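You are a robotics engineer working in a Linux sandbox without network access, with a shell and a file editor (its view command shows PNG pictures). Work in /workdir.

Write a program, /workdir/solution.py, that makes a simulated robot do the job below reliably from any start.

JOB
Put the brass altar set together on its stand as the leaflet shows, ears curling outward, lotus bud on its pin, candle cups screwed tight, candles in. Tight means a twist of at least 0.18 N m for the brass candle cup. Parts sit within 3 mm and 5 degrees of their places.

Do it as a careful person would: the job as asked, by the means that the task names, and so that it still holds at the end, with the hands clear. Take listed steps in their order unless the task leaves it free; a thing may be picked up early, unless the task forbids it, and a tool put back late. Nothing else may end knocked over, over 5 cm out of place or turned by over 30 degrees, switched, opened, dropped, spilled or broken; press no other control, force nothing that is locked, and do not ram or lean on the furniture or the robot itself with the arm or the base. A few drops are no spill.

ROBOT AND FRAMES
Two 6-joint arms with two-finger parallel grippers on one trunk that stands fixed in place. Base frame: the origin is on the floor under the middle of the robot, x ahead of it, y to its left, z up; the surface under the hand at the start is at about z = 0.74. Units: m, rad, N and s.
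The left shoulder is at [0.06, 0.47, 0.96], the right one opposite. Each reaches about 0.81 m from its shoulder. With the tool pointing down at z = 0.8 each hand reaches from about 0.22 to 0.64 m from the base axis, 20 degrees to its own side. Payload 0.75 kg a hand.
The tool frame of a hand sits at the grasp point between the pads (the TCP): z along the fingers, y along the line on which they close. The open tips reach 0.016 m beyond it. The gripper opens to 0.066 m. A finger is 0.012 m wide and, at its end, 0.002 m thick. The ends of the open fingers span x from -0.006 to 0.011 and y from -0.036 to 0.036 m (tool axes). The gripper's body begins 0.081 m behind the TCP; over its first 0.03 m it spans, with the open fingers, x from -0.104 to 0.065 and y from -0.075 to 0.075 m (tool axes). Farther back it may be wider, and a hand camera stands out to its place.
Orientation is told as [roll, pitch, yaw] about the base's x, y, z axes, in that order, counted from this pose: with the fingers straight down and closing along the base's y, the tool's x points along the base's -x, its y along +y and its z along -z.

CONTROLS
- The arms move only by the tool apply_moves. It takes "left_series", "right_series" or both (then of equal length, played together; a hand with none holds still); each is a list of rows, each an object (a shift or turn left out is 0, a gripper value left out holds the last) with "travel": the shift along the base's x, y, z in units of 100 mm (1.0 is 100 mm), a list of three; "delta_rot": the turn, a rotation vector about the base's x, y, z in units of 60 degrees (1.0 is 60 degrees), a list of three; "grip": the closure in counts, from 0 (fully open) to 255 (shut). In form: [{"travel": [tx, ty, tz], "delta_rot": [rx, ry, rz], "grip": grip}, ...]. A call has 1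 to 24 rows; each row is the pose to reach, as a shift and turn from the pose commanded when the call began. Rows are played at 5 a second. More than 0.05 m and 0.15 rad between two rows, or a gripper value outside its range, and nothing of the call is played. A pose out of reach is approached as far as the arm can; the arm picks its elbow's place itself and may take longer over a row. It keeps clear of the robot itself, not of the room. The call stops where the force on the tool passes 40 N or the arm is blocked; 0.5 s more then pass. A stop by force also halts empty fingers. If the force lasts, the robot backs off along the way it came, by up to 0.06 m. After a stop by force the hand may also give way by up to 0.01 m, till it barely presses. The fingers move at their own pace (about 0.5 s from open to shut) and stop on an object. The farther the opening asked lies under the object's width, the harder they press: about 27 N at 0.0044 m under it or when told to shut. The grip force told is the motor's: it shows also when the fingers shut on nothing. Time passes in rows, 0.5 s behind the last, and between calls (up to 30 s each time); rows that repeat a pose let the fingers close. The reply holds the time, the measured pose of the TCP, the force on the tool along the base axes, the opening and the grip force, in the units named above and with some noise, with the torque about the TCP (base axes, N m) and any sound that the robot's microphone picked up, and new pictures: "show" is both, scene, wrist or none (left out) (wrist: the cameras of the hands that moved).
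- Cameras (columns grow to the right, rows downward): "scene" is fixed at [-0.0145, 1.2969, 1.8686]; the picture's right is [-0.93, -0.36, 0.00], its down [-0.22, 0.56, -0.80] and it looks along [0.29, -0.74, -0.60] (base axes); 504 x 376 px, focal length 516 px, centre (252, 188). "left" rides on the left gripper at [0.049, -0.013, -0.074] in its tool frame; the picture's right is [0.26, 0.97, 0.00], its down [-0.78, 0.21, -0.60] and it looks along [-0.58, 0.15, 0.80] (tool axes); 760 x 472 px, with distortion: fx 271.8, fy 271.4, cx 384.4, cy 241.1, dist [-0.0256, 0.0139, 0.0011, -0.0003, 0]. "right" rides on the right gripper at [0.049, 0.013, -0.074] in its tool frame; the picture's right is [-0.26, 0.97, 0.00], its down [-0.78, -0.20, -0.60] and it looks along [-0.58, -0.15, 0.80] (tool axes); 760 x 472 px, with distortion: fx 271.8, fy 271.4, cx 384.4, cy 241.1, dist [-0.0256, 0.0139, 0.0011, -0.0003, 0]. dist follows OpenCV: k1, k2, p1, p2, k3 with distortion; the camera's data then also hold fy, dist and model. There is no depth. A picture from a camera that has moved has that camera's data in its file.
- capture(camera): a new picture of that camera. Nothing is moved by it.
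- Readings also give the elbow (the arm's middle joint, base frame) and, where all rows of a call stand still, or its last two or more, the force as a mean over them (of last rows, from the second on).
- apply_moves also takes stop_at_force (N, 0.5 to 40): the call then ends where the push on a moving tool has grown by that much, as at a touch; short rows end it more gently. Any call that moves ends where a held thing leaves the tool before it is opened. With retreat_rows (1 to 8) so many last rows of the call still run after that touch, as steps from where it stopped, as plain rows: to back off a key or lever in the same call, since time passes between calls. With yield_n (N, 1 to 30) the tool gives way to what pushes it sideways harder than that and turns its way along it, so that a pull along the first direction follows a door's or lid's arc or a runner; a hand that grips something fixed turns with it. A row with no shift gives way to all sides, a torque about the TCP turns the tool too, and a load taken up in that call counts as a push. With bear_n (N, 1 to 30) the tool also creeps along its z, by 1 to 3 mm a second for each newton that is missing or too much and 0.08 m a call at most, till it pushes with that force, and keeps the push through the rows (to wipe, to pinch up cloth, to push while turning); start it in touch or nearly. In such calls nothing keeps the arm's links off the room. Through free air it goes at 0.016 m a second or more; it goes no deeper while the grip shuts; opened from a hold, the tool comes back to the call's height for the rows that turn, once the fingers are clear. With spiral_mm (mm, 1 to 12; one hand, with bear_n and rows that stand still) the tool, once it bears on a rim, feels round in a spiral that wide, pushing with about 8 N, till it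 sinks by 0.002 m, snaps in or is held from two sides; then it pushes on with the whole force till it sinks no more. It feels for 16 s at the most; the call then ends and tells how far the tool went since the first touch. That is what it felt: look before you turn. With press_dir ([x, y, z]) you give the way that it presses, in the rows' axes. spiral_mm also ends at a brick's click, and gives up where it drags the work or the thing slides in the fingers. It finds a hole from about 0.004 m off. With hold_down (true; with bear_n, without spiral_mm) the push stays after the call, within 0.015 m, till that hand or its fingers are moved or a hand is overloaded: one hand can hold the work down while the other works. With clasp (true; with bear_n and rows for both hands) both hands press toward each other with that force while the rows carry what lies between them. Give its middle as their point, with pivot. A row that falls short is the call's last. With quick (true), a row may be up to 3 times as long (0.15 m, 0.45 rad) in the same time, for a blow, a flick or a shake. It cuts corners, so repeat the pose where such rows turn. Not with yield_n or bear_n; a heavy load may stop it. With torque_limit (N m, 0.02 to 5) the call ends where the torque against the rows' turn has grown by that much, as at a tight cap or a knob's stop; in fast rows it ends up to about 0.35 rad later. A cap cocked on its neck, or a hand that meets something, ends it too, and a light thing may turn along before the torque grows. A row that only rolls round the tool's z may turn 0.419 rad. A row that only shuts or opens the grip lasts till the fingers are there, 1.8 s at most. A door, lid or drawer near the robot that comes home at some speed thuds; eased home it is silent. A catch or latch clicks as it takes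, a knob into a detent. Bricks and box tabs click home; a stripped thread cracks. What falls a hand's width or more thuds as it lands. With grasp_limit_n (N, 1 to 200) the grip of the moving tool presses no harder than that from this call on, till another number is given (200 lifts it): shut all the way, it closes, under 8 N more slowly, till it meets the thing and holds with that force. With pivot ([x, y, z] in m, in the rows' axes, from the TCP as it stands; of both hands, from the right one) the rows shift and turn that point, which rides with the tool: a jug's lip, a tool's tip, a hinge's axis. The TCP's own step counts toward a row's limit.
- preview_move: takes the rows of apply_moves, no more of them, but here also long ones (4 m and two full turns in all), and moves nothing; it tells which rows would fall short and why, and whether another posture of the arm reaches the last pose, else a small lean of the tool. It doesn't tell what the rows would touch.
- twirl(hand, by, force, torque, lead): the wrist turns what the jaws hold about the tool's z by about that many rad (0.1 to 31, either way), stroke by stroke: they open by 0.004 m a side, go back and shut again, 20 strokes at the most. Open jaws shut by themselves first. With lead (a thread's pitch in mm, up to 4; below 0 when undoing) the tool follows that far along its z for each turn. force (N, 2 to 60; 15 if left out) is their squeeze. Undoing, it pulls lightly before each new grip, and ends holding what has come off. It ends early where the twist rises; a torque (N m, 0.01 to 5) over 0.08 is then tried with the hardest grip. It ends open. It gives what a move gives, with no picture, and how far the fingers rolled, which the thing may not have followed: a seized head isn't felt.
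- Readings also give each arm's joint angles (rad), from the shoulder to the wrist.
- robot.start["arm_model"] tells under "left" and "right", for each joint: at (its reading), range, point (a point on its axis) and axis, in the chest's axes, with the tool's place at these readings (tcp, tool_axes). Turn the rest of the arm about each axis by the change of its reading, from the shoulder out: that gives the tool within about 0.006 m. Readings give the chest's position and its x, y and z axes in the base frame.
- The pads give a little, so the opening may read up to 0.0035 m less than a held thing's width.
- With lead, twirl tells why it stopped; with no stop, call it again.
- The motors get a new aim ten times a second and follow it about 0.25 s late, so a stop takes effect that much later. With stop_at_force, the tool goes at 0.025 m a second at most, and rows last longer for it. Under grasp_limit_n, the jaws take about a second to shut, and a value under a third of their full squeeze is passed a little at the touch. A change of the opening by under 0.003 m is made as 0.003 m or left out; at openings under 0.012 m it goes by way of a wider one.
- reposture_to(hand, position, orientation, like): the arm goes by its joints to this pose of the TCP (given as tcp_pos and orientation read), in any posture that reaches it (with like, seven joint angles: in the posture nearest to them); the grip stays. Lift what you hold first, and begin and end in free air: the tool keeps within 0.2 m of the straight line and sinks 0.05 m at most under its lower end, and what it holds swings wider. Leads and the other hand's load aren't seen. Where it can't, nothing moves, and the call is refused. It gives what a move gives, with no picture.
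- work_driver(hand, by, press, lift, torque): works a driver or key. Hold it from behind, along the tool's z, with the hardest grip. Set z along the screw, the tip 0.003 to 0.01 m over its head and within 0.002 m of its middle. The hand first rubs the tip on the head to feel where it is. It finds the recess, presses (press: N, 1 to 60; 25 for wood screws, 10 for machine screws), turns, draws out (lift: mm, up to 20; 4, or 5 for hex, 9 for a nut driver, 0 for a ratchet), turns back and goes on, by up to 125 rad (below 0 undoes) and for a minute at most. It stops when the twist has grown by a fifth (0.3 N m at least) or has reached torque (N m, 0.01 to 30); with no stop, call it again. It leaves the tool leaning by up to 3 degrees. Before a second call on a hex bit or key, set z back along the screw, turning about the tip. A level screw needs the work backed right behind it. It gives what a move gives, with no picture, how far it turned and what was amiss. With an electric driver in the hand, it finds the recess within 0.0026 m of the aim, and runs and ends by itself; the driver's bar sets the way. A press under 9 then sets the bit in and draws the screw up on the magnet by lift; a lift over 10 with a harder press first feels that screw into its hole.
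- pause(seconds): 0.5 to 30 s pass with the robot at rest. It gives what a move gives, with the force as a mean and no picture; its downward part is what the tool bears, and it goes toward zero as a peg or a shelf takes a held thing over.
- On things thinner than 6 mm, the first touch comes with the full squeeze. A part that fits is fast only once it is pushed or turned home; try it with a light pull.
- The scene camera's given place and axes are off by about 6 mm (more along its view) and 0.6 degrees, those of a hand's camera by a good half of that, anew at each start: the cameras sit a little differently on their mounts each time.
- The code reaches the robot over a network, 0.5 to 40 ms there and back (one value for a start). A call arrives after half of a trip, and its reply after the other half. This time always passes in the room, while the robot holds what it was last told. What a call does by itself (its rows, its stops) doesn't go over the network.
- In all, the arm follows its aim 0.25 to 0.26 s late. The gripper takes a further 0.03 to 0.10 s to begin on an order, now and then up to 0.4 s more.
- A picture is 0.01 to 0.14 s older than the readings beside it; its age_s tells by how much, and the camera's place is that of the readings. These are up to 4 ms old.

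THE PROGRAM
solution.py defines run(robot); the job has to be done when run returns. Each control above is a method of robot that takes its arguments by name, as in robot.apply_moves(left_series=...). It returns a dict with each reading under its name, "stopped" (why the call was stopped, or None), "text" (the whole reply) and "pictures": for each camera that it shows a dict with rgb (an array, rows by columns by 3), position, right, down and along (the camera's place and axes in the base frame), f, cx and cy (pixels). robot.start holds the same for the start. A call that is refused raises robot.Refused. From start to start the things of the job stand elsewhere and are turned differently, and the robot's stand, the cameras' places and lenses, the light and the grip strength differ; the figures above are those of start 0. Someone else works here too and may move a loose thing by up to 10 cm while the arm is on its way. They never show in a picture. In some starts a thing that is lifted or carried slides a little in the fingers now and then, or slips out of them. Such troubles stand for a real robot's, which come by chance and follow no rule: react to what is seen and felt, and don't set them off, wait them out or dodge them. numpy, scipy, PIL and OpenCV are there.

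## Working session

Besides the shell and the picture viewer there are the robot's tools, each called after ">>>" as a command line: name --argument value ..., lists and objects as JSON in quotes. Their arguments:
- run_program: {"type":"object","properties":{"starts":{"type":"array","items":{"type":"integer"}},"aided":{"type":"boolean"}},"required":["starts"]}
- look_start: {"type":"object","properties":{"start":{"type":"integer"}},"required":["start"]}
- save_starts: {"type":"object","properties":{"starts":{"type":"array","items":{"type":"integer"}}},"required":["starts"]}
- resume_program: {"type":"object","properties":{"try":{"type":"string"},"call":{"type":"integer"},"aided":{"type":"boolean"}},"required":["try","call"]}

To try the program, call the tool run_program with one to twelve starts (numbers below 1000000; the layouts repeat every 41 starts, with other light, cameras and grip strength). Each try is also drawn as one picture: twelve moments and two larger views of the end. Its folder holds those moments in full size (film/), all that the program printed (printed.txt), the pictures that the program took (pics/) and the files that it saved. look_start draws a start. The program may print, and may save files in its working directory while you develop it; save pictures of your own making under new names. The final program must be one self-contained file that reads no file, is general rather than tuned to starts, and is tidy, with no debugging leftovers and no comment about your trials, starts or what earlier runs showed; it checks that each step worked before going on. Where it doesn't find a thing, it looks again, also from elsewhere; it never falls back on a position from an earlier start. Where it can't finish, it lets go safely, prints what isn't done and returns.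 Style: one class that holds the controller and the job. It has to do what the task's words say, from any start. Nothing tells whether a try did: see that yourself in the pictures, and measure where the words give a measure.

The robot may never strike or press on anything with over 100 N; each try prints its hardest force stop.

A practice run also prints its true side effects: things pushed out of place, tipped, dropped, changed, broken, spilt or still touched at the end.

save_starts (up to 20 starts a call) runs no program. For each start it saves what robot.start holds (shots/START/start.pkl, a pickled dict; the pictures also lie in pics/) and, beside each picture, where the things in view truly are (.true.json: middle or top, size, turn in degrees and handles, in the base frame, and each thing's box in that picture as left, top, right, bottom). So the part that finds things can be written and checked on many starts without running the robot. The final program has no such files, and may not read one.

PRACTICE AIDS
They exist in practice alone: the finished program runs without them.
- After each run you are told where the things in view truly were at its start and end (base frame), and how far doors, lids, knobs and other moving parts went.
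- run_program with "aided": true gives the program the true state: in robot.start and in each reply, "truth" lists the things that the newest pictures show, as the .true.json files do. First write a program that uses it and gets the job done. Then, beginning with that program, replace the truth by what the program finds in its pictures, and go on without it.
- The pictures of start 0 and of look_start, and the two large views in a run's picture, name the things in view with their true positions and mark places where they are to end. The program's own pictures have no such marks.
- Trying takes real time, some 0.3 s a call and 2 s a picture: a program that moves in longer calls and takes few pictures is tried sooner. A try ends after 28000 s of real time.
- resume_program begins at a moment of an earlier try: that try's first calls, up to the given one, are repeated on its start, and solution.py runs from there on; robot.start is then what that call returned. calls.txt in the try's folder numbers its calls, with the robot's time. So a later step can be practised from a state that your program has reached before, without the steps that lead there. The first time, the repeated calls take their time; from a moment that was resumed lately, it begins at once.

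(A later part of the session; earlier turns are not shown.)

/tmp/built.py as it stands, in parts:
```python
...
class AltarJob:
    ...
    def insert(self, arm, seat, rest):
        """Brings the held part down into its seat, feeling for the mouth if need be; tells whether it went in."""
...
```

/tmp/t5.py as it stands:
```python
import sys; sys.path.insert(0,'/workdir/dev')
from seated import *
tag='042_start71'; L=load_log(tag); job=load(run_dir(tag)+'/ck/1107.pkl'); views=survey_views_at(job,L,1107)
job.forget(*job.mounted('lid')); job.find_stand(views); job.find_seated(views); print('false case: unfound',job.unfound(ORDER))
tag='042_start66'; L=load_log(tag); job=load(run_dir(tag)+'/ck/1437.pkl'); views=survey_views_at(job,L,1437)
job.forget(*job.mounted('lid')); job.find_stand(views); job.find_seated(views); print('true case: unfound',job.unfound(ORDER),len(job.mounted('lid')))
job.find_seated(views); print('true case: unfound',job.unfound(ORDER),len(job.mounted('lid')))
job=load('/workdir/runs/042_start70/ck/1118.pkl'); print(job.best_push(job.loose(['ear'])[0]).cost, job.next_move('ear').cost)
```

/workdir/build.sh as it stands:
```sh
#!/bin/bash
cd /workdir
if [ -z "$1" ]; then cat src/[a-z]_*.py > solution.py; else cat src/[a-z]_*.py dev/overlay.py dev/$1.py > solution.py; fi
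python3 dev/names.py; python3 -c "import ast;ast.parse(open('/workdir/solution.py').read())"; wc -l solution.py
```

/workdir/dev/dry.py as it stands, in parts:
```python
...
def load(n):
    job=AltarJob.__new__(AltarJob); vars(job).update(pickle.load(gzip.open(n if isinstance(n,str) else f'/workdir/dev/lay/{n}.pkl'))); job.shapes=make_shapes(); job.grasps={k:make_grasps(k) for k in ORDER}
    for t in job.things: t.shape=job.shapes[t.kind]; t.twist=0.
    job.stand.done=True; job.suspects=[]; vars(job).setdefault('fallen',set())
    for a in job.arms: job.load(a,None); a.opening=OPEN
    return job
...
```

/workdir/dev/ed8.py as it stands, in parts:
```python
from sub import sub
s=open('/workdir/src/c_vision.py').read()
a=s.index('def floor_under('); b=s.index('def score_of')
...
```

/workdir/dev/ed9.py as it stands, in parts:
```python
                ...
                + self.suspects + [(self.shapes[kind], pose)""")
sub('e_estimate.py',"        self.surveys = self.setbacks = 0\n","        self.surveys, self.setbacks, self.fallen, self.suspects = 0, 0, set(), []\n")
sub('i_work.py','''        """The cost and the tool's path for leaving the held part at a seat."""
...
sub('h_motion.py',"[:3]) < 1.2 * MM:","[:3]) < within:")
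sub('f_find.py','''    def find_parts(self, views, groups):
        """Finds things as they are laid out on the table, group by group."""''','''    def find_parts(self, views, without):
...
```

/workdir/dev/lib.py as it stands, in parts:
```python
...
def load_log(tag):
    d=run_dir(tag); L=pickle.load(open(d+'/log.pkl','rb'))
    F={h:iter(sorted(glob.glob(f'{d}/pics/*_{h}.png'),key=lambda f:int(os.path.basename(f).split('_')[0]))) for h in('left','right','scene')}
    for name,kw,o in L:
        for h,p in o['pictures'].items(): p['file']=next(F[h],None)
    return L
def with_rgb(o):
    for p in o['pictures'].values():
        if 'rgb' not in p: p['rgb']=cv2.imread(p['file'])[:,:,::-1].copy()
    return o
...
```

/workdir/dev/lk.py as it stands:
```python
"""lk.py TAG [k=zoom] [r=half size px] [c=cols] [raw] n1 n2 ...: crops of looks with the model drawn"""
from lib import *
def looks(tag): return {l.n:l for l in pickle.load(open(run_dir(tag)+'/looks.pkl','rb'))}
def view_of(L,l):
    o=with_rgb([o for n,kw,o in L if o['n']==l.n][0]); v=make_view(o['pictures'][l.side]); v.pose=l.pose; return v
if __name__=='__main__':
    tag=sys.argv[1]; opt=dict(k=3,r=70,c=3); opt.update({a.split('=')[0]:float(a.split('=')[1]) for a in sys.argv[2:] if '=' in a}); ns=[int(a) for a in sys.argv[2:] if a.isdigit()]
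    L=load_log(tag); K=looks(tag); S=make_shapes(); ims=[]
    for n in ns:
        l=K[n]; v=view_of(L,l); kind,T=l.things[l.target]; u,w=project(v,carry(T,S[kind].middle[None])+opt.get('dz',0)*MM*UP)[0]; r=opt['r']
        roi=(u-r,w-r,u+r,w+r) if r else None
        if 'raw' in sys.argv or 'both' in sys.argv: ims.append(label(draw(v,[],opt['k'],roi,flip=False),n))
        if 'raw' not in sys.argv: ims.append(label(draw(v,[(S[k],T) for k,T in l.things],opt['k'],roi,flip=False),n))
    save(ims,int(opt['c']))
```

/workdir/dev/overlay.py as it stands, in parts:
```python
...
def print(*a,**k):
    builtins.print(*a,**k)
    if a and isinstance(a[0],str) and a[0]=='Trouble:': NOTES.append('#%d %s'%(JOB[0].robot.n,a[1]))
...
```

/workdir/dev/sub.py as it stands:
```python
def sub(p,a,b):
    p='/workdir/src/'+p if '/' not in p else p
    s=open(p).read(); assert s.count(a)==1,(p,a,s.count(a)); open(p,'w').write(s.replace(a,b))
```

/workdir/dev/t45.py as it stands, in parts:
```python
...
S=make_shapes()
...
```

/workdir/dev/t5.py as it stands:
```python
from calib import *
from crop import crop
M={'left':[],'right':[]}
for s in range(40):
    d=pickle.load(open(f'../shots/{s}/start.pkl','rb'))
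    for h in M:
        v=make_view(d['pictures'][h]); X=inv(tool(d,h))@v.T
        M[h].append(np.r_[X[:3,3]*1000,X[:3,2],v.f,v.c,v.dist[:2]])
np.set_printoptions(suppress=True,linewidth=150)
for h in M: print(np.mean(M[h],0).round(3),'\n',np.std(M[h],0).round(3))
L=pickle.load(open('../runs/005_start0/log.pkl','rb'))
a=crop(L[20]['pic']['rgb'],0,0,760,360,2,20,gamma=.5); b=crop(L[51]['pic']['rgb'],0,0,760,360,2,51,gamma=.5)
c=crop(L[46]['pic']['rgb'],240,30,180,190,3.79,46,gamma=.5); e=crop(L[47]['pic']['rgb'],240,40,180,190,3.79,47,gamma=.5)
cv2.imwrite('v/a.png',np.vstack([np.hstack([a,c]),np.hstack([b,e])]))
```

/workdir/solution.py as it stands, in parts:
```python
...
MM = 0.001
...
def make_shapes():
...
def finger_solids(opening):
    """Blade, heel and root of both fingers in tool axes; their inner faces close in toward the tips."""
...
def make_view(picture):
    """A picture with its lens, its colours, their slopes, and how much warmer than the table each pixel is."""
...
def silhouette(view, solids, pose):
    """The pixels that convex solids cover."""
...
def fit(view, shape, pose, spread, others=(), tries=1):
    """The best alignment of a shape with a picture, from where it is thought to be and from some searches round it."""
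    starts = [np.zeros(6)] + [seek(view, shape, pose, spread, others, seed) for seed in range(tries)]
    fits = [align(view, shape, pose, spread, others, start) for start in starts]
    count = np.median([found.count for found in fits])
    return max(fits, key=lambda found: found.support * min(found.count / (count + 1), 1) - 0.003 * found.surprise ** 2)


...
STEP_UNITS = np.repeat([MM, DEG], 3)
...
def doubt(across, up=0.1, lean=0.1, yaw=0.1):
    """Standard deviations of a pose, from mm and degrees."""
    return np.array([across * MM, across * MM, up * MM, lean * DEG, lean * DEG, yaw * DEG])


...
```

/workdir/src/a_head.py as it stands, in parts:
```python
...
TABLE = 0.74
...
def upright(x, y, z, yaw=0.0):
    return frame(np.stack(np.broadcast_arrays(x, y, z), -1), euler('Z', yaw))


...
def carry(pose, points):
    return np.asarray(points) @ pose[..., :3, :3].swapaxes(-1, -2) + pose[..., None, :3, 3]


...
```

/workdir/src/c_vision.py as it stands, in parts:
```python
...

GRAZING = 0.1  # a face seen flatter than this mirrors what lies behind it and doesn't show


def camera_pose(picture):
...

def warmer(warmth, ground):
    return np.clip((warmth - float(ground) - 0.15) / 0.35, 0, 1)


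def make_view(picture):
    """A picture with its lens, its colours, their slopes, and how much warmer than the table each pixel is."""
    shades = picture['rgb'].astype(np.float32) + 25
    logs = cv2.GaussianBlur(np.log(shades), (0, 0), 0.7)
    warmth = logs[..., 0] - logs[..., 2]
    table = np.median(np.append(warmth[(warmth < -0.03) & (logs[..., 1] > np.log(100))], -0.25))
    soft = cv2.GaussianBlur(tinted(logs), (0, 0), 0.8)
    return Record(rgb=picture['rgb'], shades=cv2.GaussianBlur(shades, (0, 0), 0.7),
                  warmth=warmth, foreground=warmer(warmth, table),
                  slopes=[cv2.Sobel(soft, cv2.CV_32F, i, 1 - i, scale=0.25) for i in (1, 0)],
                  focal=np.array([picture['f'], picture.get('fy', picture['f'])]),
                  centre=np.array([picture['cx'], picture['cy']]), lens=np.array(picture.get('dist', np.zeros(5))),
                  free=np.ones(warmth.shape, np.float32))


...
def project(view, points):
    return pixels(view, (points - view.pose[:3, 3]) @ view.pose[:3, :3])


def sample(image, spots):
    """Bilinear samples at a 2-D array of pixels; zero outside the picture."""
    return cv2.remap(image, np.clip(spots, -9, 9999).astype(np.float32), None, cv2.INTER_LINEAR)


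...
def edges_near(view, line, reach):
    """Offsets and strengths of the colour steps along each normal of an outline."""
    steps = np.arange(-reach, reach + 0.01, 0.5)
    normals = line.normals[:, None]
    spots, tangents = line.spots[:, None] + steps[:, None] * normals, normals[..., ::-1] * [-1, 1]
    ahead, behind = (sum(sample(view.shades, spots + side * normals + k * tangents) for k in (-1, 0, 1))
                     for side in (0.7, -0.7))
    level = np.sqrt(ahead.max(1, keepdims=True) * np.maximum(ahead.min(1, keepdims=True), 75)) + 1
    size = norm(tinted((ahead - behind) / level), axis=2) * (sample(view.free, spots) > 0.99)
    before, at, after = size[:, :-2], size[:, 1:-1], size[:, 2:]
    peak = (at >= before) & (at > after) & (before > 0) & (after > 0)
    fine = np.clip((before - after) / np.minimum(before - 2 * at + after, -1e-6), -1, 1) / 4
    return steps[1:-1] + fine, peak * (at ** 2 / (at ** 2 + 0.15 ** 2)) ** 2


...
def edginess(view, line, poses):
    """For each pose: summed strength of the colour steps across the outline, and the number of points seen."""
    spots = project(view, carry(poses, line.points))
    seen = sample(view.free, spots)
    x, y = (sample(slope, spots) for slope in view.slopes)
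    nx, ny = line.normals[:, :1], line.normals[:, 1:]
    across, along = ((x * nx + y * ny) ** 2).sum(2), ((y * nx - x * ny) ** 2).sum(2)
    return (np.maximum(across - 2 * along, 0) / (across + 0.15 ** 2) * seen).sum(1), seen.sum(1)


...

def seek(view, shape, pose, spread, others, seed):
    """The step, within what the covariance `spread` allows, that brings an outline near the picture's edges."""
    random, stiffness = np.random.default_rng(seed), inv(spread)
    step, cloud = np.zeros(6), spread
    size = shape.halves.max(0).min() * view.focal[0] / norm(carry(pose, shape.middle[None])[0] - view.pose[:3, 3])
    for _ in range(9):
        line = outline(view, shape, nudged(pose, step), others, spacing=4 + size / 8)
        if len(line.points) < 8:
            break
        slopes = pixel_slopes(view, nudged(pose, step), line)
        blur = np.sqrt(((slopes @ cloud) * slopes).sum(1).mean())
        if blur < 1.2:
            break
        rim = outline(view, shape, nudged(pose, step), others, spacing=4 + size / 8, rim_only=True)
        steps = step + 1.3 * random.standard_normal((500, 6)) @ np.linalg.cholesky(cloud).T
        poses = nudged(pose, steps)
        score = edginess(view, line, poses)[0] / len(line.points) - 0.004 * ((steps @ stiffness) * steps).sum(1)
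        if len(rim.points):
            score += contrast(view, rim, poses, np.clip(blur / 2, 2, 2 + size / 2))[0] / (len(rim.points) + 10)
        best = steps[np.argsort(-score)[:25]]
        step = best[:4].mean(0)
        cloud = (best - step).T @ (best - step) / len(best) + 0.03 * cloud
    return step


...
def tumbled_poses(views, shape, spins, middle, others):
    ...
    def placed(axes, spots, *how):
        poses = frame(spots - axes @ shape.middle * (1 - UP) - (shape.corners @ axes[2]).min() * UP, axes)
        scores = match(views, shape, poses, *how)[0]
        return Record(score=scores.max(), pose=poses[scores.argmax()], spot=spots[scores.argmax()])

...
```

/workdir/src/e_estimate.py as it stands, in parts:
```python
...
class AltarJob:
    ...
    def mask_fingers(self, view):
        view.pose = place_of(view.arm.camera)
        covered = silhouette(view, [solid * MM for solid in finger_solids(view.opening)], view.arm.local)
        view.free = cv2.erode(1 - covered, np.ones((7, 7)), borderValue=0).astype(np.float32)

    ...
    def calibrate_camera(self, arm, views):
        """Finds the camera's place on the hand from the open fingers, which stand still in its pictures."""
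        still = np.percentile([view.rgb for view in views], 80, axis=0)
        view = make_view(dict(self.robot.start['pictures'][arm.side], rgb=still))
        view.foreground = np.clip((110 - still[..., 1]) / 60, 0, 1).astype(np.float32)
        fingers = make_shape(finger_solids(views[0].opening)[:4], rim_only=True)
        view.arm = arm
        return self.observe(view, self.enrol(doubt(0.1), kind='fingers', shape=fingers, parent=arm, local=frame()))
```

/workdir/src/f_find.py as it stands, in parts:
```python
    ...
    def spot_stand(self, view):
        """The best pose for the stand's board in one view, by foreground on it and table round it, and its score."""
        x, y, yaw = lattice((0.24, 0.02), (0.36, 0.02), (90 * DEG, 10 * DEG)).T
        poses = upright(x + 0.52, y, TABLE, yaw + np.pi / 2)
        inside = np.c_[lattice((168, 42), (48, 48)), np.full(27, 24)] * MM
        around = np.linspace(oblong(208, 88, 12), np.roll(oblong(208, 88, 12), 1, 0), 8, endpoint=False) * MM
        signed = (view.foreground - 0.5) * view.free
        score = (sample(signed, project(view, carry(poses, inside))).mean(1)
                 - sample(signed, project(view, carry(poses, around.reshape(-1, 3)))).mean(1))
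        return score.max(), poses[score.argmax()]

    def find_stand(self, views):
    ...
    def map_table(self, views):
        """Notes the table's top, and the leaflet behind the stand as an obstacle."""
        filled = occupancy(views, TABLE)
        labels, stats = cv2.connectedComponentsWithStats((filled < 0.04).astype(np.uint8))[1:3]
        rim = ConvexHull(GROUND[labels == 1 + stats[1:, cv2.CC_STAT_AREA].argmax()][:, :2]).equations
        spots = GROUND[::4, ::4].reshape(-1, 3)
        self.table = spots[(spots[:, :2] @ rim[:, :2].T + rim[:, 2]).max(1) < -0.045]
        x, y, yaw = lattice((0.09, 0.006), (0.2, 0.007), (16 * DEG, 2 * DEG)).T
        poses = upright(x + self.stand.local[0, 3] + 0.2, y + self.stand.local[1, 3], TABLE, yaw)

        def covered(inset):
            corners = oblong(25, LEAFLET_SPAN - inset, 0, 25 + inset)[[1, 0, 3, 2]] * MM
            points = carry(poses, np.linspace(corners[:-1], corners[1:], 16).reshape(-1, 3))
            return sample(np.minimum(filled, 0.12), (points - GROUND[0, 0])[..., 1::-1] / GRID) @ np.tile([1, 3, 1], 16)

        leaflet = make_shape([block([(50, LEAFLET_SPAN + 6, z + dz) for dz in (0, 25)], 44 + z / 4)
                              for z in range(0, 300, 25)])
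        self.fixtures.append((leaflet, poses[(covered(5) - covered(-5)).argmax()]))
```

>>> run_program --starts '[40,56,72,73,74,75,76,78,79,80]'

```text
start 40: the program ran to its end; ended at 1342 s after 1102 calls; force stops 0; side effects: none; picture: runs/044_start40/film.png
truly, at the start (base frame, m): brass bell piece middle [0.506, 0.137, 0.755], turned 7.0 degrees; brass vase piece middle [0.468, -0.368, 0.763], turned -49.0 degrees; brass drip pan middle [0.515, 0.266, 0.747], turned 170.0 degrees; brass neck piece middle [0.289, 0.133, 0.752], turned -90.0 degrees; red altar candle middle [0.315, -0.318, 0.775], turned -90.0 degrees; brass censer ear middle [0.395, -0.435, 0.748], turned -41.0 degrees; brass bell piece middle [0.625, -0.216, 0.755], turned -135.0 degrees; brass vase piece middle [0.442, 0.205, 0.763], turned 160.0 degrees; brass drip pan middle [0.327, -0.247, 0.747], turned 4.0 degrees; brass neck piece middle [0.527, -0.326, 0.752], turned -88.0 degrees; red altar candle middle [0.315, -0.362, 0.775], turned -90.0 degrees; brass censer ear middle [0.315, -0.481, 0.774], turned -90.0 degrees; brass censer pot middle [0.323, -0.134, 0.777], turned 158.0 degrees; brass censer lid middle [0.248, -0.245, 0.765], turned -95.0 degrees; brass lotus bud middle [0.254, -0.364, 0.758], turned -97.0 degrees; brass candle cup middle [0.252, 0.07, 0.757], turned -170.0 degrees
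truly, at the end (base frame, m): brass bell piece middle [0.481, 0.045, 0.791], turned -12.0 degrees; brass vase piece middle [0.481, -0.225, 0.828], turned -31.0 degrees; brass drip pan middle [0.481, 0.045, 0.858], turned 174.0 degrees; brass neck piece middle [0.481, 0.045, 0.878], turned -30.0 degrees; red altar candle middle [0.48, -0.225, 0.937], turned -137.0 degrees; brass censer ear middle [0.481, -0.028, 0.846], turned 90.0 degrees; brass bell piece middle [0.481, -0.225, 0.791], turned -91.0 degrees; brass vase piece middle [0.481, 0.045, 0.828], turned -177.0 degrees; brass drip pan middle [0.481, -0.225, 0.858], turned -5.0 degrees; brass neck piece middle [0.481, -0.225, 0.878], turned -95.0 degrees; red altar candle middle [0.48, 0.045, 0.937], turned -157.0 degrees; brass censer ear middle [0.481, -0.151, 0.846], turned -90.0 degrees; brass censer pot middle [0.481, -0.089, 0.807], turned -90.0 degrees; brass censer lid middle [0.482, -0.088, 0.862], turned -90.0 degrees; brass lotus bud middle [0.482, -0.088, 0.895], turned 152.0 degrees; brass candle cup middle [0.48, -0.225, 0.907], turned 97.0 degrees
Trouble: the bell is not where it was
The altar set stands complete.

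start 56: the program did not end by itself; ended at 45 s after 45 calls; force stops 0; side effects: none; picture: runs/044_start56/film.png
truly, at the start (base frame, m): brass bell piece middle [0.593, 0.295, 0.755], turned 101.0 degrees; brass vase piece middle [0.252, -0.253, 0.763], turned 74.0 degrees; brass drip pan middle [0.429, 0.404, 0.747], turned 111.0 degrees; brass neck piece middle [0.365, 0.214, 0.752], turned 54.0 degrees; red altar candle middle [0.315, -0.168, 0.775], turned -90.0 degrees; brass censer ear middle [0.338, -0.056, 0.748], turned -33.0 degrees; brass bell piece middle [0.56, -0.312, 0.755], turned -30.0 degrees; brass vase piece middle [0.581, 0.109, 0.763], turned 177.0 degrees; brass drip pan middle [0.463, -0.373, 0.747], turned -31.0 degrees; brass neck piece middle [0.579, 0.014, 0.752], turned -10.0 degrees; red altar candle middle [0.315, -0.212, 0.775], turned -90.0 degrees; brass censer ear middle [0.315, -0.331, 0.774], turned -90.0 degrees; brass censer pot middle [0.361, 0.057, 0.777], turned -101.0 degrees; brass censer lid middle [0.243, 0.169, 0.765], turned 78.0 degrees; brass lotus bud middle [0.271, 0.064, 0.758], turned 176.0 degrees; brass candle cup middle [0.557, 0.454, 0.757], turned -19.0 degrees
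truly, at the end (base frame, m): brass bell piece middle [0.593, 0.295, 0.755], turned 101.0 degrees; brass vase piece middle [0.252, -0.253, 0.763], turned 74.0 degrees; brass drip pan middle [0.429, 0.404, 0.747], turned 111.0 degrees; brass neck piece middle [0.365, 0.214, 0.752], turned 54.0 degrees; red altar candle middle [0.315, -0.168, 0.775], turned -90.0 degrees; brass censer ear middle [0.338, -0.056, 0.748], turned -33.0 degrees; brass bell piece middle [0.56, -0.312, 0.755], turned -30.0 degrees; brass vase piece middle [0.581, 0.109, 0.763], turned 177.0 degrees; brass drip pan middle [0.463, -0.373, 0.747], turned -31.0 degrees; brass neck piece middle [0.579, 0.014, 0.752], turned -10.0 degrees; red altar candle middle [0.315, -0.212, 0.775], turned -90.0 degrees; brass censer ear middle [0.315, -0.331, 0.774], turned -90.0 degrees; brass censer pot middle [0.361, 0.057, 0.777], turned -101.0 degrees; brass censer lid middle [0.243, 0.169, 0.765], turned 78.0 degrees; brass lotus bud middle [0.271, 0.064, 0.758], turned 176.0 degrees; brass candle cup middle [0.274, 0.306, 0.757], turned 121.0 degrees

start 72: the program ran to its end; ended at 1388 s after 1133 calls; force stops 0; side effects: none; picture: runs/044_start72/film.png
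truly, at the start (base frame, m): brass bell piece middle [0.644, 0.117, 0.755], turned 96.0 degrees; brass vase piece middle [0.613, -0.218, 0.763], turned -98.0 degrees; brass drip pan middle [0.572, 0.279, 0.747], turned 177.0 degrees; brass neck piece middle [0.289, 0.211, 0.752], turned 155.0 degrees; red altar candle middle [0.438, -0.26, 0.775], turned -80.0 degrees; brass censer ear middle [0.356, -0.086, 0.748], turned 44.0 degrees; brass bell piece middle [0.685, -0.299, 0.755], turned -104.0 degrees; brass vase piece middle [0.329, 0.295, 0.763], turned -132.0 degrees; brass drip pan middle [0.437, -0.518, 0.747], turned -1.0 degrees; brass neck piece middle [0.318, -0.194, 0.752], turned -23.0 degrees; red altar candle middle [0.446, -0.303, 0.775], turned -80.0 degrees; brass censer ear middle [0.468, -0.42, 0.774], turned -80.0 degrees; brass censer pot middle [0.388, 0.189, 0.777], turned 126.0 degrees; brass censer lid middle [0.386, 0.067, 0.765], turned 83.0 degrees; brass lotus bud middle [0.433, -0.091, 0.758], turned 104.0 degrees; brass candle cup middle [0.455, 0.337, 0.757], turned -24.0 degrees
truly, at the end (base frame, m): brass bell piece middle [0.531, 0.145, 0.791], turned 136.0 degrees; brass vase piece middle [0.531, -0.125, 0.828], turned -83.0 degrees; brass drip pan middle [0.531, 0.145, 0.858], turned 163.0 degrees; brass neck piece middle [0.531, 0.145, 0.878], turned 117.0 degrees; red altar candle middle [0.53, -0.126, 0.937], turned -28.0 degrees; brass censer ear middle [0.531, 0.072, 0.846], turned 90.0 degrees; brass bell piece middle [0.531, -0.125, 0.791], turned -134.0 degrees; brass vase piece middle [0.531, 0.144, 0.828], turned 167.0 degrees; brass drip pan middle [0.531, -0.125, 0.858], turned 97.0 degrees; brass neck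 piece middle [0.531, -0.125, 0.878], turned 13.0 degrees; red altar candle middle [0.53, 0.145, 0.937], turned -81.0 degrees; brass censer ear middle [0.531, -0.052, 0.846], turned -90.0 degrees; brass censer pot middle [0.531, 0.01, 0.807], turned 90.0 degrees; brass censer lid middle [0.532, 0.009, 0.862], turned 89.0 degrees; brass lotus bud middle [0.532, 0.009, 0.895], turned 98.0 degrees; brass candle cup middle [0.53, -0.125, 0.907], turned -29.0 degrees
The altar set stands complete.

start 73: the program did not end by itself; ended at 44 s after 45 calls; force stops 0; side effects: none; picture: runs/044_start73/film.png
truly, at the start (base frame, m): brass bell piece middle [0.466, 0.373, 0.755], turned -74.0 degrees; brass vase piece middle [0.23, -0.135, 0.763], turned 21.0 degrees; brass drip pan middle [0.541, 0.467, 0.747], turned -174.0 degrees; brass neck piece middle [0.308, 0.366, 0.752], turned -150.0 degrees; red altar candle middle [0.415, -0.117, 0.775], turned -108.0 degrees; brass censer ear middle [0.492, -0.237, 0.748], turned 86.0 degrees; brass bell piece middle [0.235, -0.252, 0.755], turned 68.0 degrees; brass vase piece middle [0.347, 0.466, 0.763], turned 94.0 degrees; brass drip pan middle [0.611, -0.22, 0.747], turned -7.0 degrees; brass neck piece middle [0.307, -0.135, 0.752], turned 173.0 degrees; red altar candle middle [0.402, -0.159, 0.775], turned -108.0 degrees; brass censer ear middle [0.366, -0.272, 0.774], turned -108.0 degrees; brass censer pot middle [0.315, 0.271, 0.777], turned -92.0 degrees; brass censer lid middle [0.305, 0.137, 0.765], turned 143.0 degrees; brass lotus bud middle [0.272, 0.056, 0.758], turned -113.0 degrees; brass candle cup middle [0.384, 0.408, 0.757], turned -90.0 degrees
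truly, at the end (base frame, m): brass bell piece middle [0.466, 0.373, 0.755], turned -74.0 degrees; brass vase piece middle [0.23, -0.135, 0.763], turned 21.0 degrees; brass drip pan middle [0.541, 0.467, 0.747], turned -174.0 degrees; brass neck piece middle [0.308, 0.366, 0.752], turned -150.0 degrees; red altar candle middle [0.415, -0.117, 0.775], turned -108.0 degrees; brass censer ear middle [0.492, -0.237, 0.748], turned 86.0 degrees; brass bell piece middle [0.235, -0.252, 0.755], turned 68.0 degrees; brass vase piece middle [0.347, 0.466, 0.763], turned 94.0 degrees; brass drip pan middle [0.611, -0.22, 0.747], turned -7.0 degrees; brass neck piece middle [0.307, -0.135, 0.752], turned 173.0 degrees; red altar candle middle [0.402, -0.159, 0.775], turned -108.0 degrees; brass censer ear middle [0.366, -0.272, 0.774], turned -108.0 degrees; brass censer pot middle [0.315, 0.271, 0.777], turned -92.0 degrees; brass censer lid middle [0.305, 0.137, 0.765], turned 143.0 degrees; brass lotus bud middle [0.272, 0.056, 0.758], turned -113.0 degrees; brass candle cup middle [0.384, 0.408, 0.757], turned -90.0 degrees

start 74: the program ran to its end; ended at 1508 s after 1227 calls; force stops 0; side effects: none; picture: runs/044_start74/film.png
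truly, at the start (base frame, m): brass bell piece middle [0.63, 0.298, 0.755], turned 4.0 degrees; brass vase piece middle [0.396, -0.135, 0.763], turned -62.0 degrees; brass drip pan middle [0.497, 0.339, 0.747], turned 58.0 degrees; brass neck piece middle [0.411, 0.366, 0.752], turned 56.0 degrees; red altar candle middle [0.416, -0.225, 0.775], turned -90.0 degrees; brass censer ear middle [0.32, -0.335, 0.748], turned 86.0 degrees; brass bell piece middle [0.312, -0.467, 0.755], turned -123.0 degrees; brass vase piece middle [0.555, 0.249, 0.763], turned 16.0 degrees; brass drip pan middle [0.521, -0.366, 0.747], turned -12.0 degrees; brass neck piece middle [0.401, -0.052, 0.752], turned -32.0 degrees; red altar candle middle [0.417, -0.269, 0.775], turned -90.0 degrees; brass censer ear middle [0.417, -0.388, 0.774], turned -90.0 degrees; brass censer pot middle [0.378, 0.209, 0.777], turned 73.0 degrees; brass censer lid middle [0.401, 0.054, 0.765], turned 70.0 degrees; brass lotus bud middle [0.618, -0.247, 0.758], turned -83.0 degrees; brass candle cup middle [0.402, 0.475, 0.757], turned 58.0 degrees
truly, at the end (base frame, m): brass bell piece middle [0.531, 0.144, 0.791], turned -48.0 degrees; brass vase piece middle [0.53, -0.125, 0.828], turned -100.0 degrees; brass drip pan middle [0.531, 0.144, 0.858], turned 5.0 degrees; brass neck piece middle [0.531, 0.144, 0.878], turned -3.0 degrees; red altar candle middle [0.53, 0.145, 0.937], turned -43.0 degrees; brass censer ear middle [0.53, -0.052, 0.846], turned -90.0 degrees; brass bell piece middle [0.53, -0.125, 0.791], turned -137.0 degrees; brass vase piece middle [0.531, 0.144, 0.828], turned 5.0 degrees; brass drip pan middle [0.53, -0.125, 0.858], turned -28.0 degrees; brass neck piece middle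 [0.53, -0.125, 0.878], turned -64.0 degrees; red altar candle middle [0.53, -0.125, 0.937], turned -120.0 degrees; brass censer ear middle [0.53, 0.072, 0.846], turned 90.0 degrees; brass censer pot middle [0.53, 0.01, 0.807], turned -90.0 degrees; brass censer lid middle [0.531, 0.011, 0.862], turned 90.0 degrees; brass lotus bud middle [0.531, 0.011, 0.895], turned -90.0 degrees; brass candle cup middle [0.531, 0.145, 0.907], turned -46.0 degrees
Trouble: the candle sits badly in the fingers
The altar set stands complete.

start 75: the program ran to its end; ended at 1584 s after 1259 calls; force stops 0; side effects: none; picture: runs/044_start75/film.png
truly, at the start (base frame, m): brass bell piece middle [0.35, 0.123, 0.755], turned -94.0 degrees; brass vase piece middle [0.38, -0.318, 0.763], turned 108.0 degrees; brass drip pan middle [0.505, 0.196, 0.747], turned -149.0 degrees; brass neck piece middle [0.354, 0.063, 0.752], turned 15.0 degrees; red altar candle middle [0.25, -0.332, 0.775], turned -69.0 degrees; brass censer ear middle [0.42, -0.433, 0.748], turned 33.0 degrees; brass bell piece middle [0.549, -0.525, 0.755], turned -10.0 degrees; brass vase piece middle [0.297, 0.205, 0.763], turned 6.0 degrees; brass drip pan middle [0.602, -0.141, 0.747], turned 44.0 degrees; brass neck piece middle [0.256, -0.145, 0.752], turned 147.0 degrees; red altar candle middle [0.266, -0.373, 0.775], turned -69.0 degrees; brass censer ear middle [0.309, -0.484, 0.774], turned -69.0 degrees; brass censer pot middle [0.248, 0.071, 0.777], turned 123.0 degrees; brass censer lid middle [0.529, -0.368, 0.765], turned -37.0 degrees; brass lotus bud middle [0.357, -0.036, 0.758], turned -120.0 degrees; brass candle cup middle [0.42, 0.32, 0.757], turned 175.0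 degrees
truly, at the end (base frame, m): brass bell piece middle [0.481, 0.045, 0.791], turned -36.0 degrees; brass vase piece middle [0.481, -0.225, 0.828], turned 161.0 degrees; brass drip pan middle [0.481, 0.045, 0.858], turned 175.0 degrees; brass neck piece middle [0.481, 0.045, 0.878], turned 57.0 degrees; red altar candle middle [0.48, 0.045, 0.937], turned -160.0 degrees; brass censer ear middle [0.48, -0.028, 0.846], turned 90.0 degrees; brass bell piece middle [0.481, -0.225, 0.791], turned -10.0 degrees; brass vase piece middle [0.481, 0.045, 0.828], turned 58.0 degrees; brass drip pan middle [0.481, -0.225, 0.858], turned 44.0 degrees; brass neck piece middle [0.481, -0.225, 0.878], turned 59.0 degrees; red altar candle middle [0.48, -0.225, 0.937], turned 166.0 degrees; brass censer ear middle [0.48, -0.151, 0.846], turned -90.0 degrees; brass censer pot middle [0.48, -0.089, 0.807], turned 90.0 degrees; brass censer lid middle [0.48, -0.088, 0.862], turned -90.0 degrees; brass lotus bud middle [0.481, -0.088, 0.895], turned -105.0 degrees; brass candle cup middle [0.48, -0.225, 0.907], turned -96.0 degrees
Trouble: the pan has slipped
Trouble: the cup is not where it was
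The altar set stands complete.

start 76: the program ran to its end; ended at 1301 s after 1100 calls; force stops 0; side effects: none; picture: runs/044_start76/film.png
truly, at the start (base frame, m): brass bell piece middle [0.549, 0.34, 0.755], turned 56.0 degrees; brass vase piece middle [0.377, -0.057, 0.763], turned 22.0 degrees; brass drip pan middle [0.352, 0.404, 0.747], turned -138.0 degrees; brass neck piece middle [0.433, 0.089, 0.752], turned 37.0 degrees; red altar candle middle [0.38, -0.16, 0.775], turned -83.0 degrees; brass censer ear middle [0.561, -0.208, 0.748], turned -147.0 degrees; brass bell piece middle [0.49, -0.398, 0.755], turned -25.0 degrees; brass vase piece middle [0.466, 0.363, 0.763], turned 80.0 degrees; brass drip pan middle [0.714, -0.341, 0.747], turned 135.0 degrees; brass neck piece middle [0.314, -0.063, 0.752], turned -158.0 degrees; red altar candle middle [0.385, -0.204, 0.775], turned -83.0 degrees; brass censer ear middle [0.401, -0.322, 0.774], turned -83.0 degrees; brass censer pot middle [0.355, 0.253, 0.777], turned -70.0 degrees; brass censer lid middle [0.321, 0.107, 0.765], turned -114.0 degrees; brass lotus bud middle [0.499, -0.165, 0.758], turned 87.0 degrees; brass candle cup middle [0.677, 0.326, 0.757], turned 174.0 degrees
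truly, at the end (base frame, m): brass bell piece middle [0.531, 0.195, 0.791], turned 49.0 degrees; brass vase piece middle [0.531, -0.075, 0.828], turned 47.0 degrees; brass drip pan middle [0.531, 0.195, 0.858], turned -70.0 degrees; brass neck piece middle [0.531, 0.195, 0.878], turned 29.0 degrees; red altar candle middle [0.531, 0.195, 0.937], turned -88.0 degrees; brass censer ear middle [0.531, 0.122, 0.846], turned 90.0 degrees; brass bell piece middle [0.53, -0.074, 0.791], turned -47.0 degrees; brass vase piece middle [0.531, 0.195, 0.828], turned 93.0 degrees; brass drip pan middle [0.531, -0.075, 0.858], turned 164.0 degrees; brass neck piece middle [0.531, -0.075, 0.878], turned -144.0 degrees; red altar candle middle [0.53, -0.075, 0.937], turned -114.0 degrees; brass censer ear middle [0.531, -0.002, 0.846], turned -90.0 degrees; brass censer pot middle [0.531, 0.06, 0.807], turned -90.0 degrees; brass censer lid middle [0.532, 0.059, 0.862], turned -90.0 degrees; brass lotus bud middle [0.532, 0.059, 0.895], turned 33.0 degrees; brass candle cup middle [0.531, 0.195, 0.907], turned 172.0 degrees
The altar set stands complete.

start 78: the program ran to its end; ended at 1292 s after 1070 calls; force stops 0; side effects: none; picture: runs/044_start78/film.png
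truly, at the start (base frame, m): brass bell piece middle [0.552, 0.153, 0.755], turned 22.0 degrees; brass vase piece middle [0.585, -0.449, 0.763], turned 135.0 degrees; brass drip pan middle [0.531, 0.243, 0.747], turned -21.0 degrees; brass neck piece middle [0.309, 0.206, 0.752], turned -161.0 degrees; red altar candle middle [0.346, -0.34, 0.775], turned -89.0 degrees; brass censer ear middle [0.328, -0.146, 0.748], turned 74.0 degrees; brass bell piece middle [0.616, -0.32, 0.755], turned -64.0 degrees; brass drip pan middle [0.252, -0.355, 0.747], turned -159.0 degrees; red altar candle middle [0.346, -0.384, 0.775], turned -89.0 degrees; brass censer ear middle [0.347, -0.503, 0.774], turned -89.0 degrees; brass censer pot middle [0.314, -0.027, 0.777], turned -94.0 degrees; brass censer lid middle [0.267, -0.241, 0.765], turned 87.0 degrees; brass lotus bud middle [0.469, -0.351, 0.758], turned -93.0 degrees; brass candle cup middle [0.34, 0.302, 0.757], turned 151.0 degrees; brass candle cup middle [0.461, 0.135, 0.757], turned 8.0 degrees; rosewood altar stand middle [0.48, -0.09, 0.82], turned -90.0 degrees
truly, at the end (base frame, m): brass bell piece middle [0.481, 0.044, 0.791], turned 32.0 degrees; brass vase piece middle [0.481, -0.225, 0.828], turned 177.0 degrees; red altar candle middle [0.48, -0.225, 0.937], turned -125.0 degrees; brass censer ear middle [0.481, -0.028, 0.846], turned 90.0 degrees; brass bell piece middle [0.481, -0.225, 0.791], turned -110.0 degrees; brass vase piece middle [0.481, 0.044, 0.828], turned -58.0 degrees; brass drip pan middle [0.481, -0.225, 0.858], turned -17.0 degrees; brass neck piece middle [0.481, -0.225, 0.878], turned -27.0 degrees; red altar candle middle [0.48, 0.045, 0.937], turned -150.0 degrees; brass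 censer ear middle [0.481, -0.151, 0.846], turned -90.0 degrees; brass censer pot middle [0.481, -0.089, 0.807], turned -90.0 degrees; brass censer lid middle [0.481, -0.088, 0.862], turned 90.0 degrees; brass lotus bud middle [0.481, -0.088, 0.895], turned -74.0 degrees; brass candle cup middle [0.48, -0.225, 0.907], turned -162.0 degrees; brass candle cup middle [0.481, 0.045, 0.907], turned -5.0 degrees; pine holder middle [0.345, -0.424, 0.75], turned -89.0 degrees
The altar set stands complete.

start 79: the program ran to its end; ended at 1480 s after 1220 calls; force stops 0; side effects: none; picture: runs/044_start79/film.png
truly, at the start (base frame, m): brass bell piece middle [0.648, 0.27, 0.755], turned 71.0 degrees; brass vase piece middle [0.274, -0.327, 0.763], turned 143.0 degrees; brass drip pan middle [0.542, 0.327, 0.747], turned -14.0 degrees; brass neck piece middle [0.555, 0.224, 0.752], turned -173.0 degrees; red altar candle middle [0.347, -0.193, 0.775], turned -91.0 degrees; brass censer ear middle [0.416, -0.211, 0.748], turned 170.0 degrees; brass bell piece middle [0.507, -0.291, 0.755], turned 78.0 degrees; brass vase piece middle [0.465, 0.297, 0.763], turned 132.0 degrees; brass drip pan middle [0.593, -0.44, 0.747], turned 172.0 degrees; brass neck piece middle [0.415, -0.064, 0.752], turned -38.0 degrees; red altar candle middle [0.346, -0.237, 0.775], turned -91.0 degrees; brass censer ear middle [0.343, -0.357, 0.774], turned -91.0 degrees; brass censer pot middle [0.325, 0.204, 0.777], turned 142.0 degrees; brass censer lid middle [0.367, 0.04, 0.765], turned -169.0 degrees; brass lotus bud middle [0.271, 0.022, 0.758], turned 124.0 degrees; brass candle cup middle [0.394, 0.295, 0.757], turned -159.0 degrees
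truly, at the end (base frame, m): brass bell piece middle [0.531, 0.145, 0.791], turned 46.0 degrees; brass vase piece middle [0.531, -0.125, 0.828], turned 47.0 degrees; brass drip pan middle [0.531, 0.145, 0.858], turned -60.0 degrees; brass neck piece middle [0.531, 0.144, 0.878], turned 175.0 degrees; red altar candle middle [0.531, 0.145, 0.937], turned -67.0 degrees; brass censer ear middle [0.531, 0.071, 0.846], turned 90.0 degrees; brass bell piece middle [0.531, -0.125, 0.791], turned 153.0 degrees; brass drip pan middle [0.531, -0.125, 0.858], turned -142.0 degrees; brass neck piece middle [0.531, -0.125, 0.878], turned -65.0 degrees; red altar candle middle [0.53, -0.125, 0.937], turned -152.0 degrees; brass censer ear middle [0.531, -0.052, 0.846], turned -90.0 degrees; brass censer pot middle [0.531, 0.009, 0.807], turned -90.0 degrees; brass censer lid middle [0.531, 0.009, 0.862], turned -90.0 degrees; brass lotus bud middle [0.531, 0.008, 0.895], turned -152.0 degrees; brass candle cup middle [0.53, -0.125, 0.907], turned -144.0 degrees; brass candle cup middle [0.531, 0.145, 0.907], turned 49.0 degrees
Trouble: the neck is not where it was
The altar set stands complete.

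start 80: the program ran to its end; ended at 1893 s after 1368 calls; force stops 0; side effects: none; picture: runs/044_start80/film.png
truly, at the start (base frame, m): brass bell piece middle [0.587, 0.058, 0.755], turned -3.0 degrees; brass vase piece middle [0.593, -0.182, 0.763], turned 91.0 degrees; brass drip pan middle [0.458, 0.274, 0.747], turned -74.0 degrees; brass neck piece middle [0.277, 0.156, 0.752], turned 86.0 degrees; red altar candle middle [0.318, -0.265, 0.775], turned -92.0 degrees; brass censer ear middle [0.219, -0.217, 0.748], turned 13.0 degrees; brass bell piece middle [0.396, -0.28, 0.755], turned -146.0 degrees; brass vase piece middle [0.587, 0.243, 0.763], turned -6.0 degrees; brass drip pan middle [0.307, -0.153, 0.747], turned 71.0 degrees; brass neck piece middle [0.475, -0.227, 0.752], turned -118.0 degrees; red altar candle middle [0.317, -0.309, 0.775], turned -92.0 degrees; brass censer ear middle [0.312, -0.428, 0.774], turned -92.0 degrees; brass censer pot middle [0.338, 0.064, 0.777], turned -54.0 degrees; brass censer lid middle [0.352, -0.057, 0.765], turned 16.0 degrees; brass lotus bud middle [0.225, 0.076, 0.758], turned 158.0 degrees; brass candle cup middle [0.566, 0.296, 0.757], turned 167.0 degrees
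truly, at the end (base frame, m): brass bell piece middle [0.481, 0.144, 0.791], turned -52.0 degrees; brass vase piece middle [0.481, -0.125, 0.828], turned 133.0 degrees; brass drip pan middle [0.481, 0.144, 0.858], turned -81.0 degrees; brass neck piece middle [0.481, 0.145, 0.878], turned 149.0 degrees; red altar candle middle [0.48, -0.126, 0.937], turned -120.0 degrees; brass censer ear middle [0.481, 0.071, 0.846], turned 90.0 degrees; brass bell piece middle [0.481, -0.125, 0.791], turned -176.0 degrees; brass vase piece middle [0.481, 0.144, 0.828], turned -4.0 degrees; brass drip pan middle [0.481, -0.125, 0.858], turned 41.0 degrees; brass neck piece middle [0.481, -0.125, 0.878], turned -111.0 degrees; red altar candle middle [0.48, 0.145, 0.937], turned 156.0 degrees; brass censer ear middle [0.481, -0.053, 0.846], turned -90.0 degrees; brass censer pot middle [0.481, 0.009, 0.807], turned -90.0 degrees; brass censer lid middle [0.482, 0.01, 0.862], turned 90.0 degrees; brass lotus bud middle [0.482, 0.01, 0.895], turned 77.0 degrees; brass candle cup middle [0.48, 0.145, 0.907], turned 160.0 degrees
Trouble: the vase has slipped
Trouble: the next ear does not show
Trouble: the ear has slipped
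The altar set stands complete.
```

```bash
cd /workdir/dev && cat > /tmp/p.py <<'E'
import sys; sys.path.insert(0,'/workdir/dev')
from sub import sub
sub('c_vision.py','''def warmer(warmth, ground):
    return np.clip((warmth - float(ground) - 0.15) / 0.35, 0, 1)
''','''def packed(shares, dtype=np.uint8):
    """Values from 0 to 1 as whole numbers, which keep the many pictures of a survey small in memory."""
    return (np.clip(shares, 0, 1) * np.float32(np.iinfo(dtype).max)).round().astype(dtype)


def warmer(warmth, ground):
    return packed((warmth - float(ground) - 0.15) / 0.35)
''')
sub('c_vision.py','''    shades = picture['rgb'].astype(np.float32) + 25
    logs = cv2.GaussianBlur(np.log(shades), (0, 0), 0.7)
''','''    shades = picture['rgb'].astype(np.float32) + DARKEST
    logs = cv2.GaussianBlur(np.log(shades), (0, 0), 0.7)
''')
sub('c_vision.py','''GRAZING = 0.1  # a face seen flatter than this mirrors what lies behind it and doesn't show
''','''GRAZING = 0.1  # a face seen flatter than this mirrors what lies behind it and doesn't show
DARKEST, BRIGHTEST, SLOPE_RANGE = 25, 280, 2.5
''')
sub('c_vision.py','''    return Record(rgb=picture['rgb'], shades=cv2.GaussianBlur(shades, (0, 0), 0.7),
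                  warmth=warmth, foreground=warmer(warmth, table),
                  slopes=[cv2.Sobel(soft, cv2.CV_32F, i, 1 - i, scale=0.25) for i in (1, 0)],
''','''    return Record(rgb=picture['rgb'], shades=packed(cv2.GaussianBlur(shades, (0, 0), 0.7) / BRIGHTEST, np.uint16),
                  warmth=warmth.astype(np.float16), foreground=warmer(warmth, table),
                  slopes=[packed(cv2.Sobel(soft, cv2.CV_32F, i, 1 - i) / (4 * SLOPE_RANGE) + 0.5) for i in (1, 0)],
''')
sub('c_vision.py',"free=np.ones(warmth.shape, np.float32))","free=packed(np.ones_like(warmth)))")
sub('c_vision.py','''    """Bilinear samples at a 2-D array of pixels; zero outside the picture."""
    return cv2.remap(image, np.clip(spots, -9, 9999).astype(np.float32), None, cv2.INTER_LINEAR)
''','''    """Bilinear samples (0 to 1) of a packed image at a 2-D array of pixels; zero outside the picture."""
    values = cv2.remap(image, np.clip(spots, -9, 9999).astype(np.float32), None, cv2.INTER_LINEAR)
    return values / np.float32(np.iinfo(image.dtype).max)
''')
sub('c_vision.py','''    level = np.sqrt(ahead.max(1, keepdims=True) * np.maximum(ahead.min(1, keepdims=True), 75)) + 1
''','''    dimmest = np.maximum(ahead.min(1, keepdims=True), 3 * DARKEST / BRIGHTEST)
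    level = np.sqrt(ahead.max(1, keepdims=True) * dimmest) + 1 / BRIGHTEST
''')
sub('c_vision.py',"x, y = (sample(slope, spots) for slope in view.slopes)","x, y = ((sample(slope, spots) - 0.5) * SLOPE_RANGE for slope in view.slopes)")
sub('e_estimate.py',"cv2.erode(1 - covered, np.ones((7, 7)), borderValue=0).astype(np.float32)","packed(cv2.erode(1 - covered, np.ones((7, 7)), borderValue=0))")
sub('e_estimate.py',"np.clip((110 - still[..., 1]) / 60, 0, 1).astype(np.float32)","packed((110 - still[..., 1]) / 60)")
sub('f_find.py','''        signed = (view.foreground - 0.5) * view.free
        score = (sample(signed, project(view, carry(poses, inside))).mean(1)
                 - sample(signed, project(view, carry(poses, around.reshape(-1, 3)))).mean(1))
        return score.max(), poses[score.argmax()]
''','''
        def filled(poses, points):
            spots = project(view, carry(poses, points.reshape(-1, 3)))
            return ((sample(view.foreground, spots) - 0.5) * sample(view.free, spots)).mean(1)

        return best_pose(lambda poses: filled(poses, inside) - filled(poses, around),
                         upright(x + 0.52, y, TABLE, yaw + np.pi / 2))
''')
sub('f_find.py','''        poses = upright(x + 0.52, y, TABLE, yaw + np.pi / 2)
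''','')
sub('c_vision.py','''def seek(view,''','''def best_pose(score, poses):
    """The highest score among very many poses, and the pose that has it."""
    scores = np.concatenate([score(batch) for batch in np.array_split(poses, len(poses) // 1000)])
    return scores.max(), poses[scores.argmax()].copy()


def seek(view,''')
sub('f_find.py','''        poses = upright(x + self.stand.local[0, 3] + 0.2, y + self.stand.local[1, 3], TABLE, yaw)

        def covered(inset):
''','''        taken = packed(filled / 0.12)

        def covered(poses, inset):
''')
sub('f_find.py',"sample(np.minimum(filled, 0.12), (points","sample(taken, (points")
sub('f_find.py','''        self.fixtures.append((leaflet, poses[(covered(5) - covered(-5)).argmax()]))
''','''        behind = upright(x + self.stand.local[0, 3] + 0.2, y + self.stand.local[1, 3], TABLE, yaw)
        self.fixtures.append((leaflet, best_pose(lambda poses: covered(poses, 5) - covered(poses, -5), behind)[1]))
''')
sub('c_vision.py',"return Record(score=scores.max(), pose=poses[scores.argmax()], spot=spots[scores.argmax()])","return Record(score=scores.max(), pose=poses[scores.argmax()].copy(), spot=spots[scores.argmax()])")
E
python /tmp/p.py; python /tmp/m1.py
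```

```text
imports VmHWM 102460 kB RssAnon  48432 kB RssFile  49984 kB cpu 0
init VmHWM 139336 kB RssAnon  84332 kB RssFile  55004 kB cpu 1
views VmHWM 289048 kB RssAnon 231668 kB RssFile  57380 kB cpu 2
calibrate_camera VmHWM 315192 kB RssAnon 237976 kB RssFile  58352 kB cpu 2
calibrate_camera VmHWM 308784 kB RssAnon 224440 kB RssFile  58352 kB cpu 2
find_stand VmHWM 282868 kB RssAnon 224452 kB RssFile  58416 kB cpu 4
find_parts VmHWM 307280 kB RssAnon 224564 kB RssFile  60536 kB cpu 12
find_seated VmHWM 285168 kB RssAnon 224568 kB RssFile  60600 kB cpu 16
map_table VmHWM 307412 kB RssAnon 227384 kB RssFile  60848 kB cpu 16
[('stand', 530.6, 7.4), ('holder', 341.6, -324.1), ('pot', 328.1, 245.7), ('lid', 576.0, -270.8), ('ear', 348.3, -392.1), ('ear', 412.0, 32.8), ('candle', 337.9, -286.2), ('candle', 333.4, -242.4), ('pan', 502.9, -412.1), ('pan', 512.5, 249.6), ('bell', 358.4, 122.3), ('bell', 620.6, -348.8), ('vase', 493.5, -294.0), ('vase', 322.5, 360.2), ('cup', 615.6, 293.4), ('cup', 600.9, 480.7), ('bud', 286.1, -72.8), ('neck', 298.8, 51.2), ('neck', 408.3, -131.2)]
find_strays VmHWM 315992 kB RssAnon 239240 kB RssFile  60888 kB cpu 51
vase [ 494.5 -294.   740. ]
freed VmHWM 300132 kB RssAnon 239244 kB RssFile  60888 kB cpu 51
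early bell VmHWM 310936 kB RssAnon 222508 kB RssFile  60888 kB cpu 51
early pot VmHWM 283496 kB RssAnon 222508 kB RssFile  60888 kB cpu 52
early ear VmHWM 283496 kB RssAnon 222508 kB RssFile  60888 kB cpu 52
early lid VmHWM 283496 kB RssAnon 222508 kB RssFile  60888 kB cpu 52
next VmHWM 321156 kB RssAnon 248312 kB RssFile  60888 kB cpu 55
```

```bash
cd /workdir && ./build.sh && awk 'length>120' solution.py; cat > /tmp/t6.py <<'E'
import sys; sys.path.insert(0,'/workdir/dev'); sys.path.insert(0,'/workdir')
from lk import *
import final_v1 as old, solution as new
tag='041_start60'; L=load_log(tag); K=looks(tag); S=make_shapes(); D=[]
for n,l in list(K.items())[::2]:
    o=with_rgb([o for _,kw,o in L if o['n']==n][0]); kind,T=l.things[l.target]; R=[]
    for m in old,new:
        v=m.make_view(o['pictures'][l.side]); v.pose=l.pose
        free=cv2.erode(1-m.silhouette(v,[s*MM for s in finger_solids(l.opening)],l.tool),np.ones((7,7)),borderValue=0); v.free=free.astype(np.float32) if m is old else m.packed(free)
        R.append(m.fit(v,S[kind],T,np.diag(doubt(2,2,3,3)**2),[(S[k],P) for i,(k,P) in enumerate(l.things) if i!=l.target]))
    D.append(np.r_[(R[0].step-R[1].step)/STEP_UNITS,R[0].support-R[1].support]); o['pictures'][l.side].pop('rgb')
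D=np.array(D); print(len(D)); print(np.median(abs(D),0),np.percentile(abs(D),90,0),D.mean(0),sep='\n')
E
python /tmp/t6.py; timeout 400 python /tmp/t5.py; rm -rf __pycache__
```

```text
unused globals []
self undefined set() unused set()
1967 solution.py
79
[0.   0.   0.   0.01 0.01 0.01 0.  ]
[0.04 0.02 0.03 0.04 0.05 0.14 0.01]
[ 0.    0.    0.   -0.   -0.    0.02 -0.  ]
false case: unfound ['lid']
true case: unfound ['bud', 'candle'] 1
true case: unfound ['candle'] 1
1.4887250241362555 19.702004400704478
```

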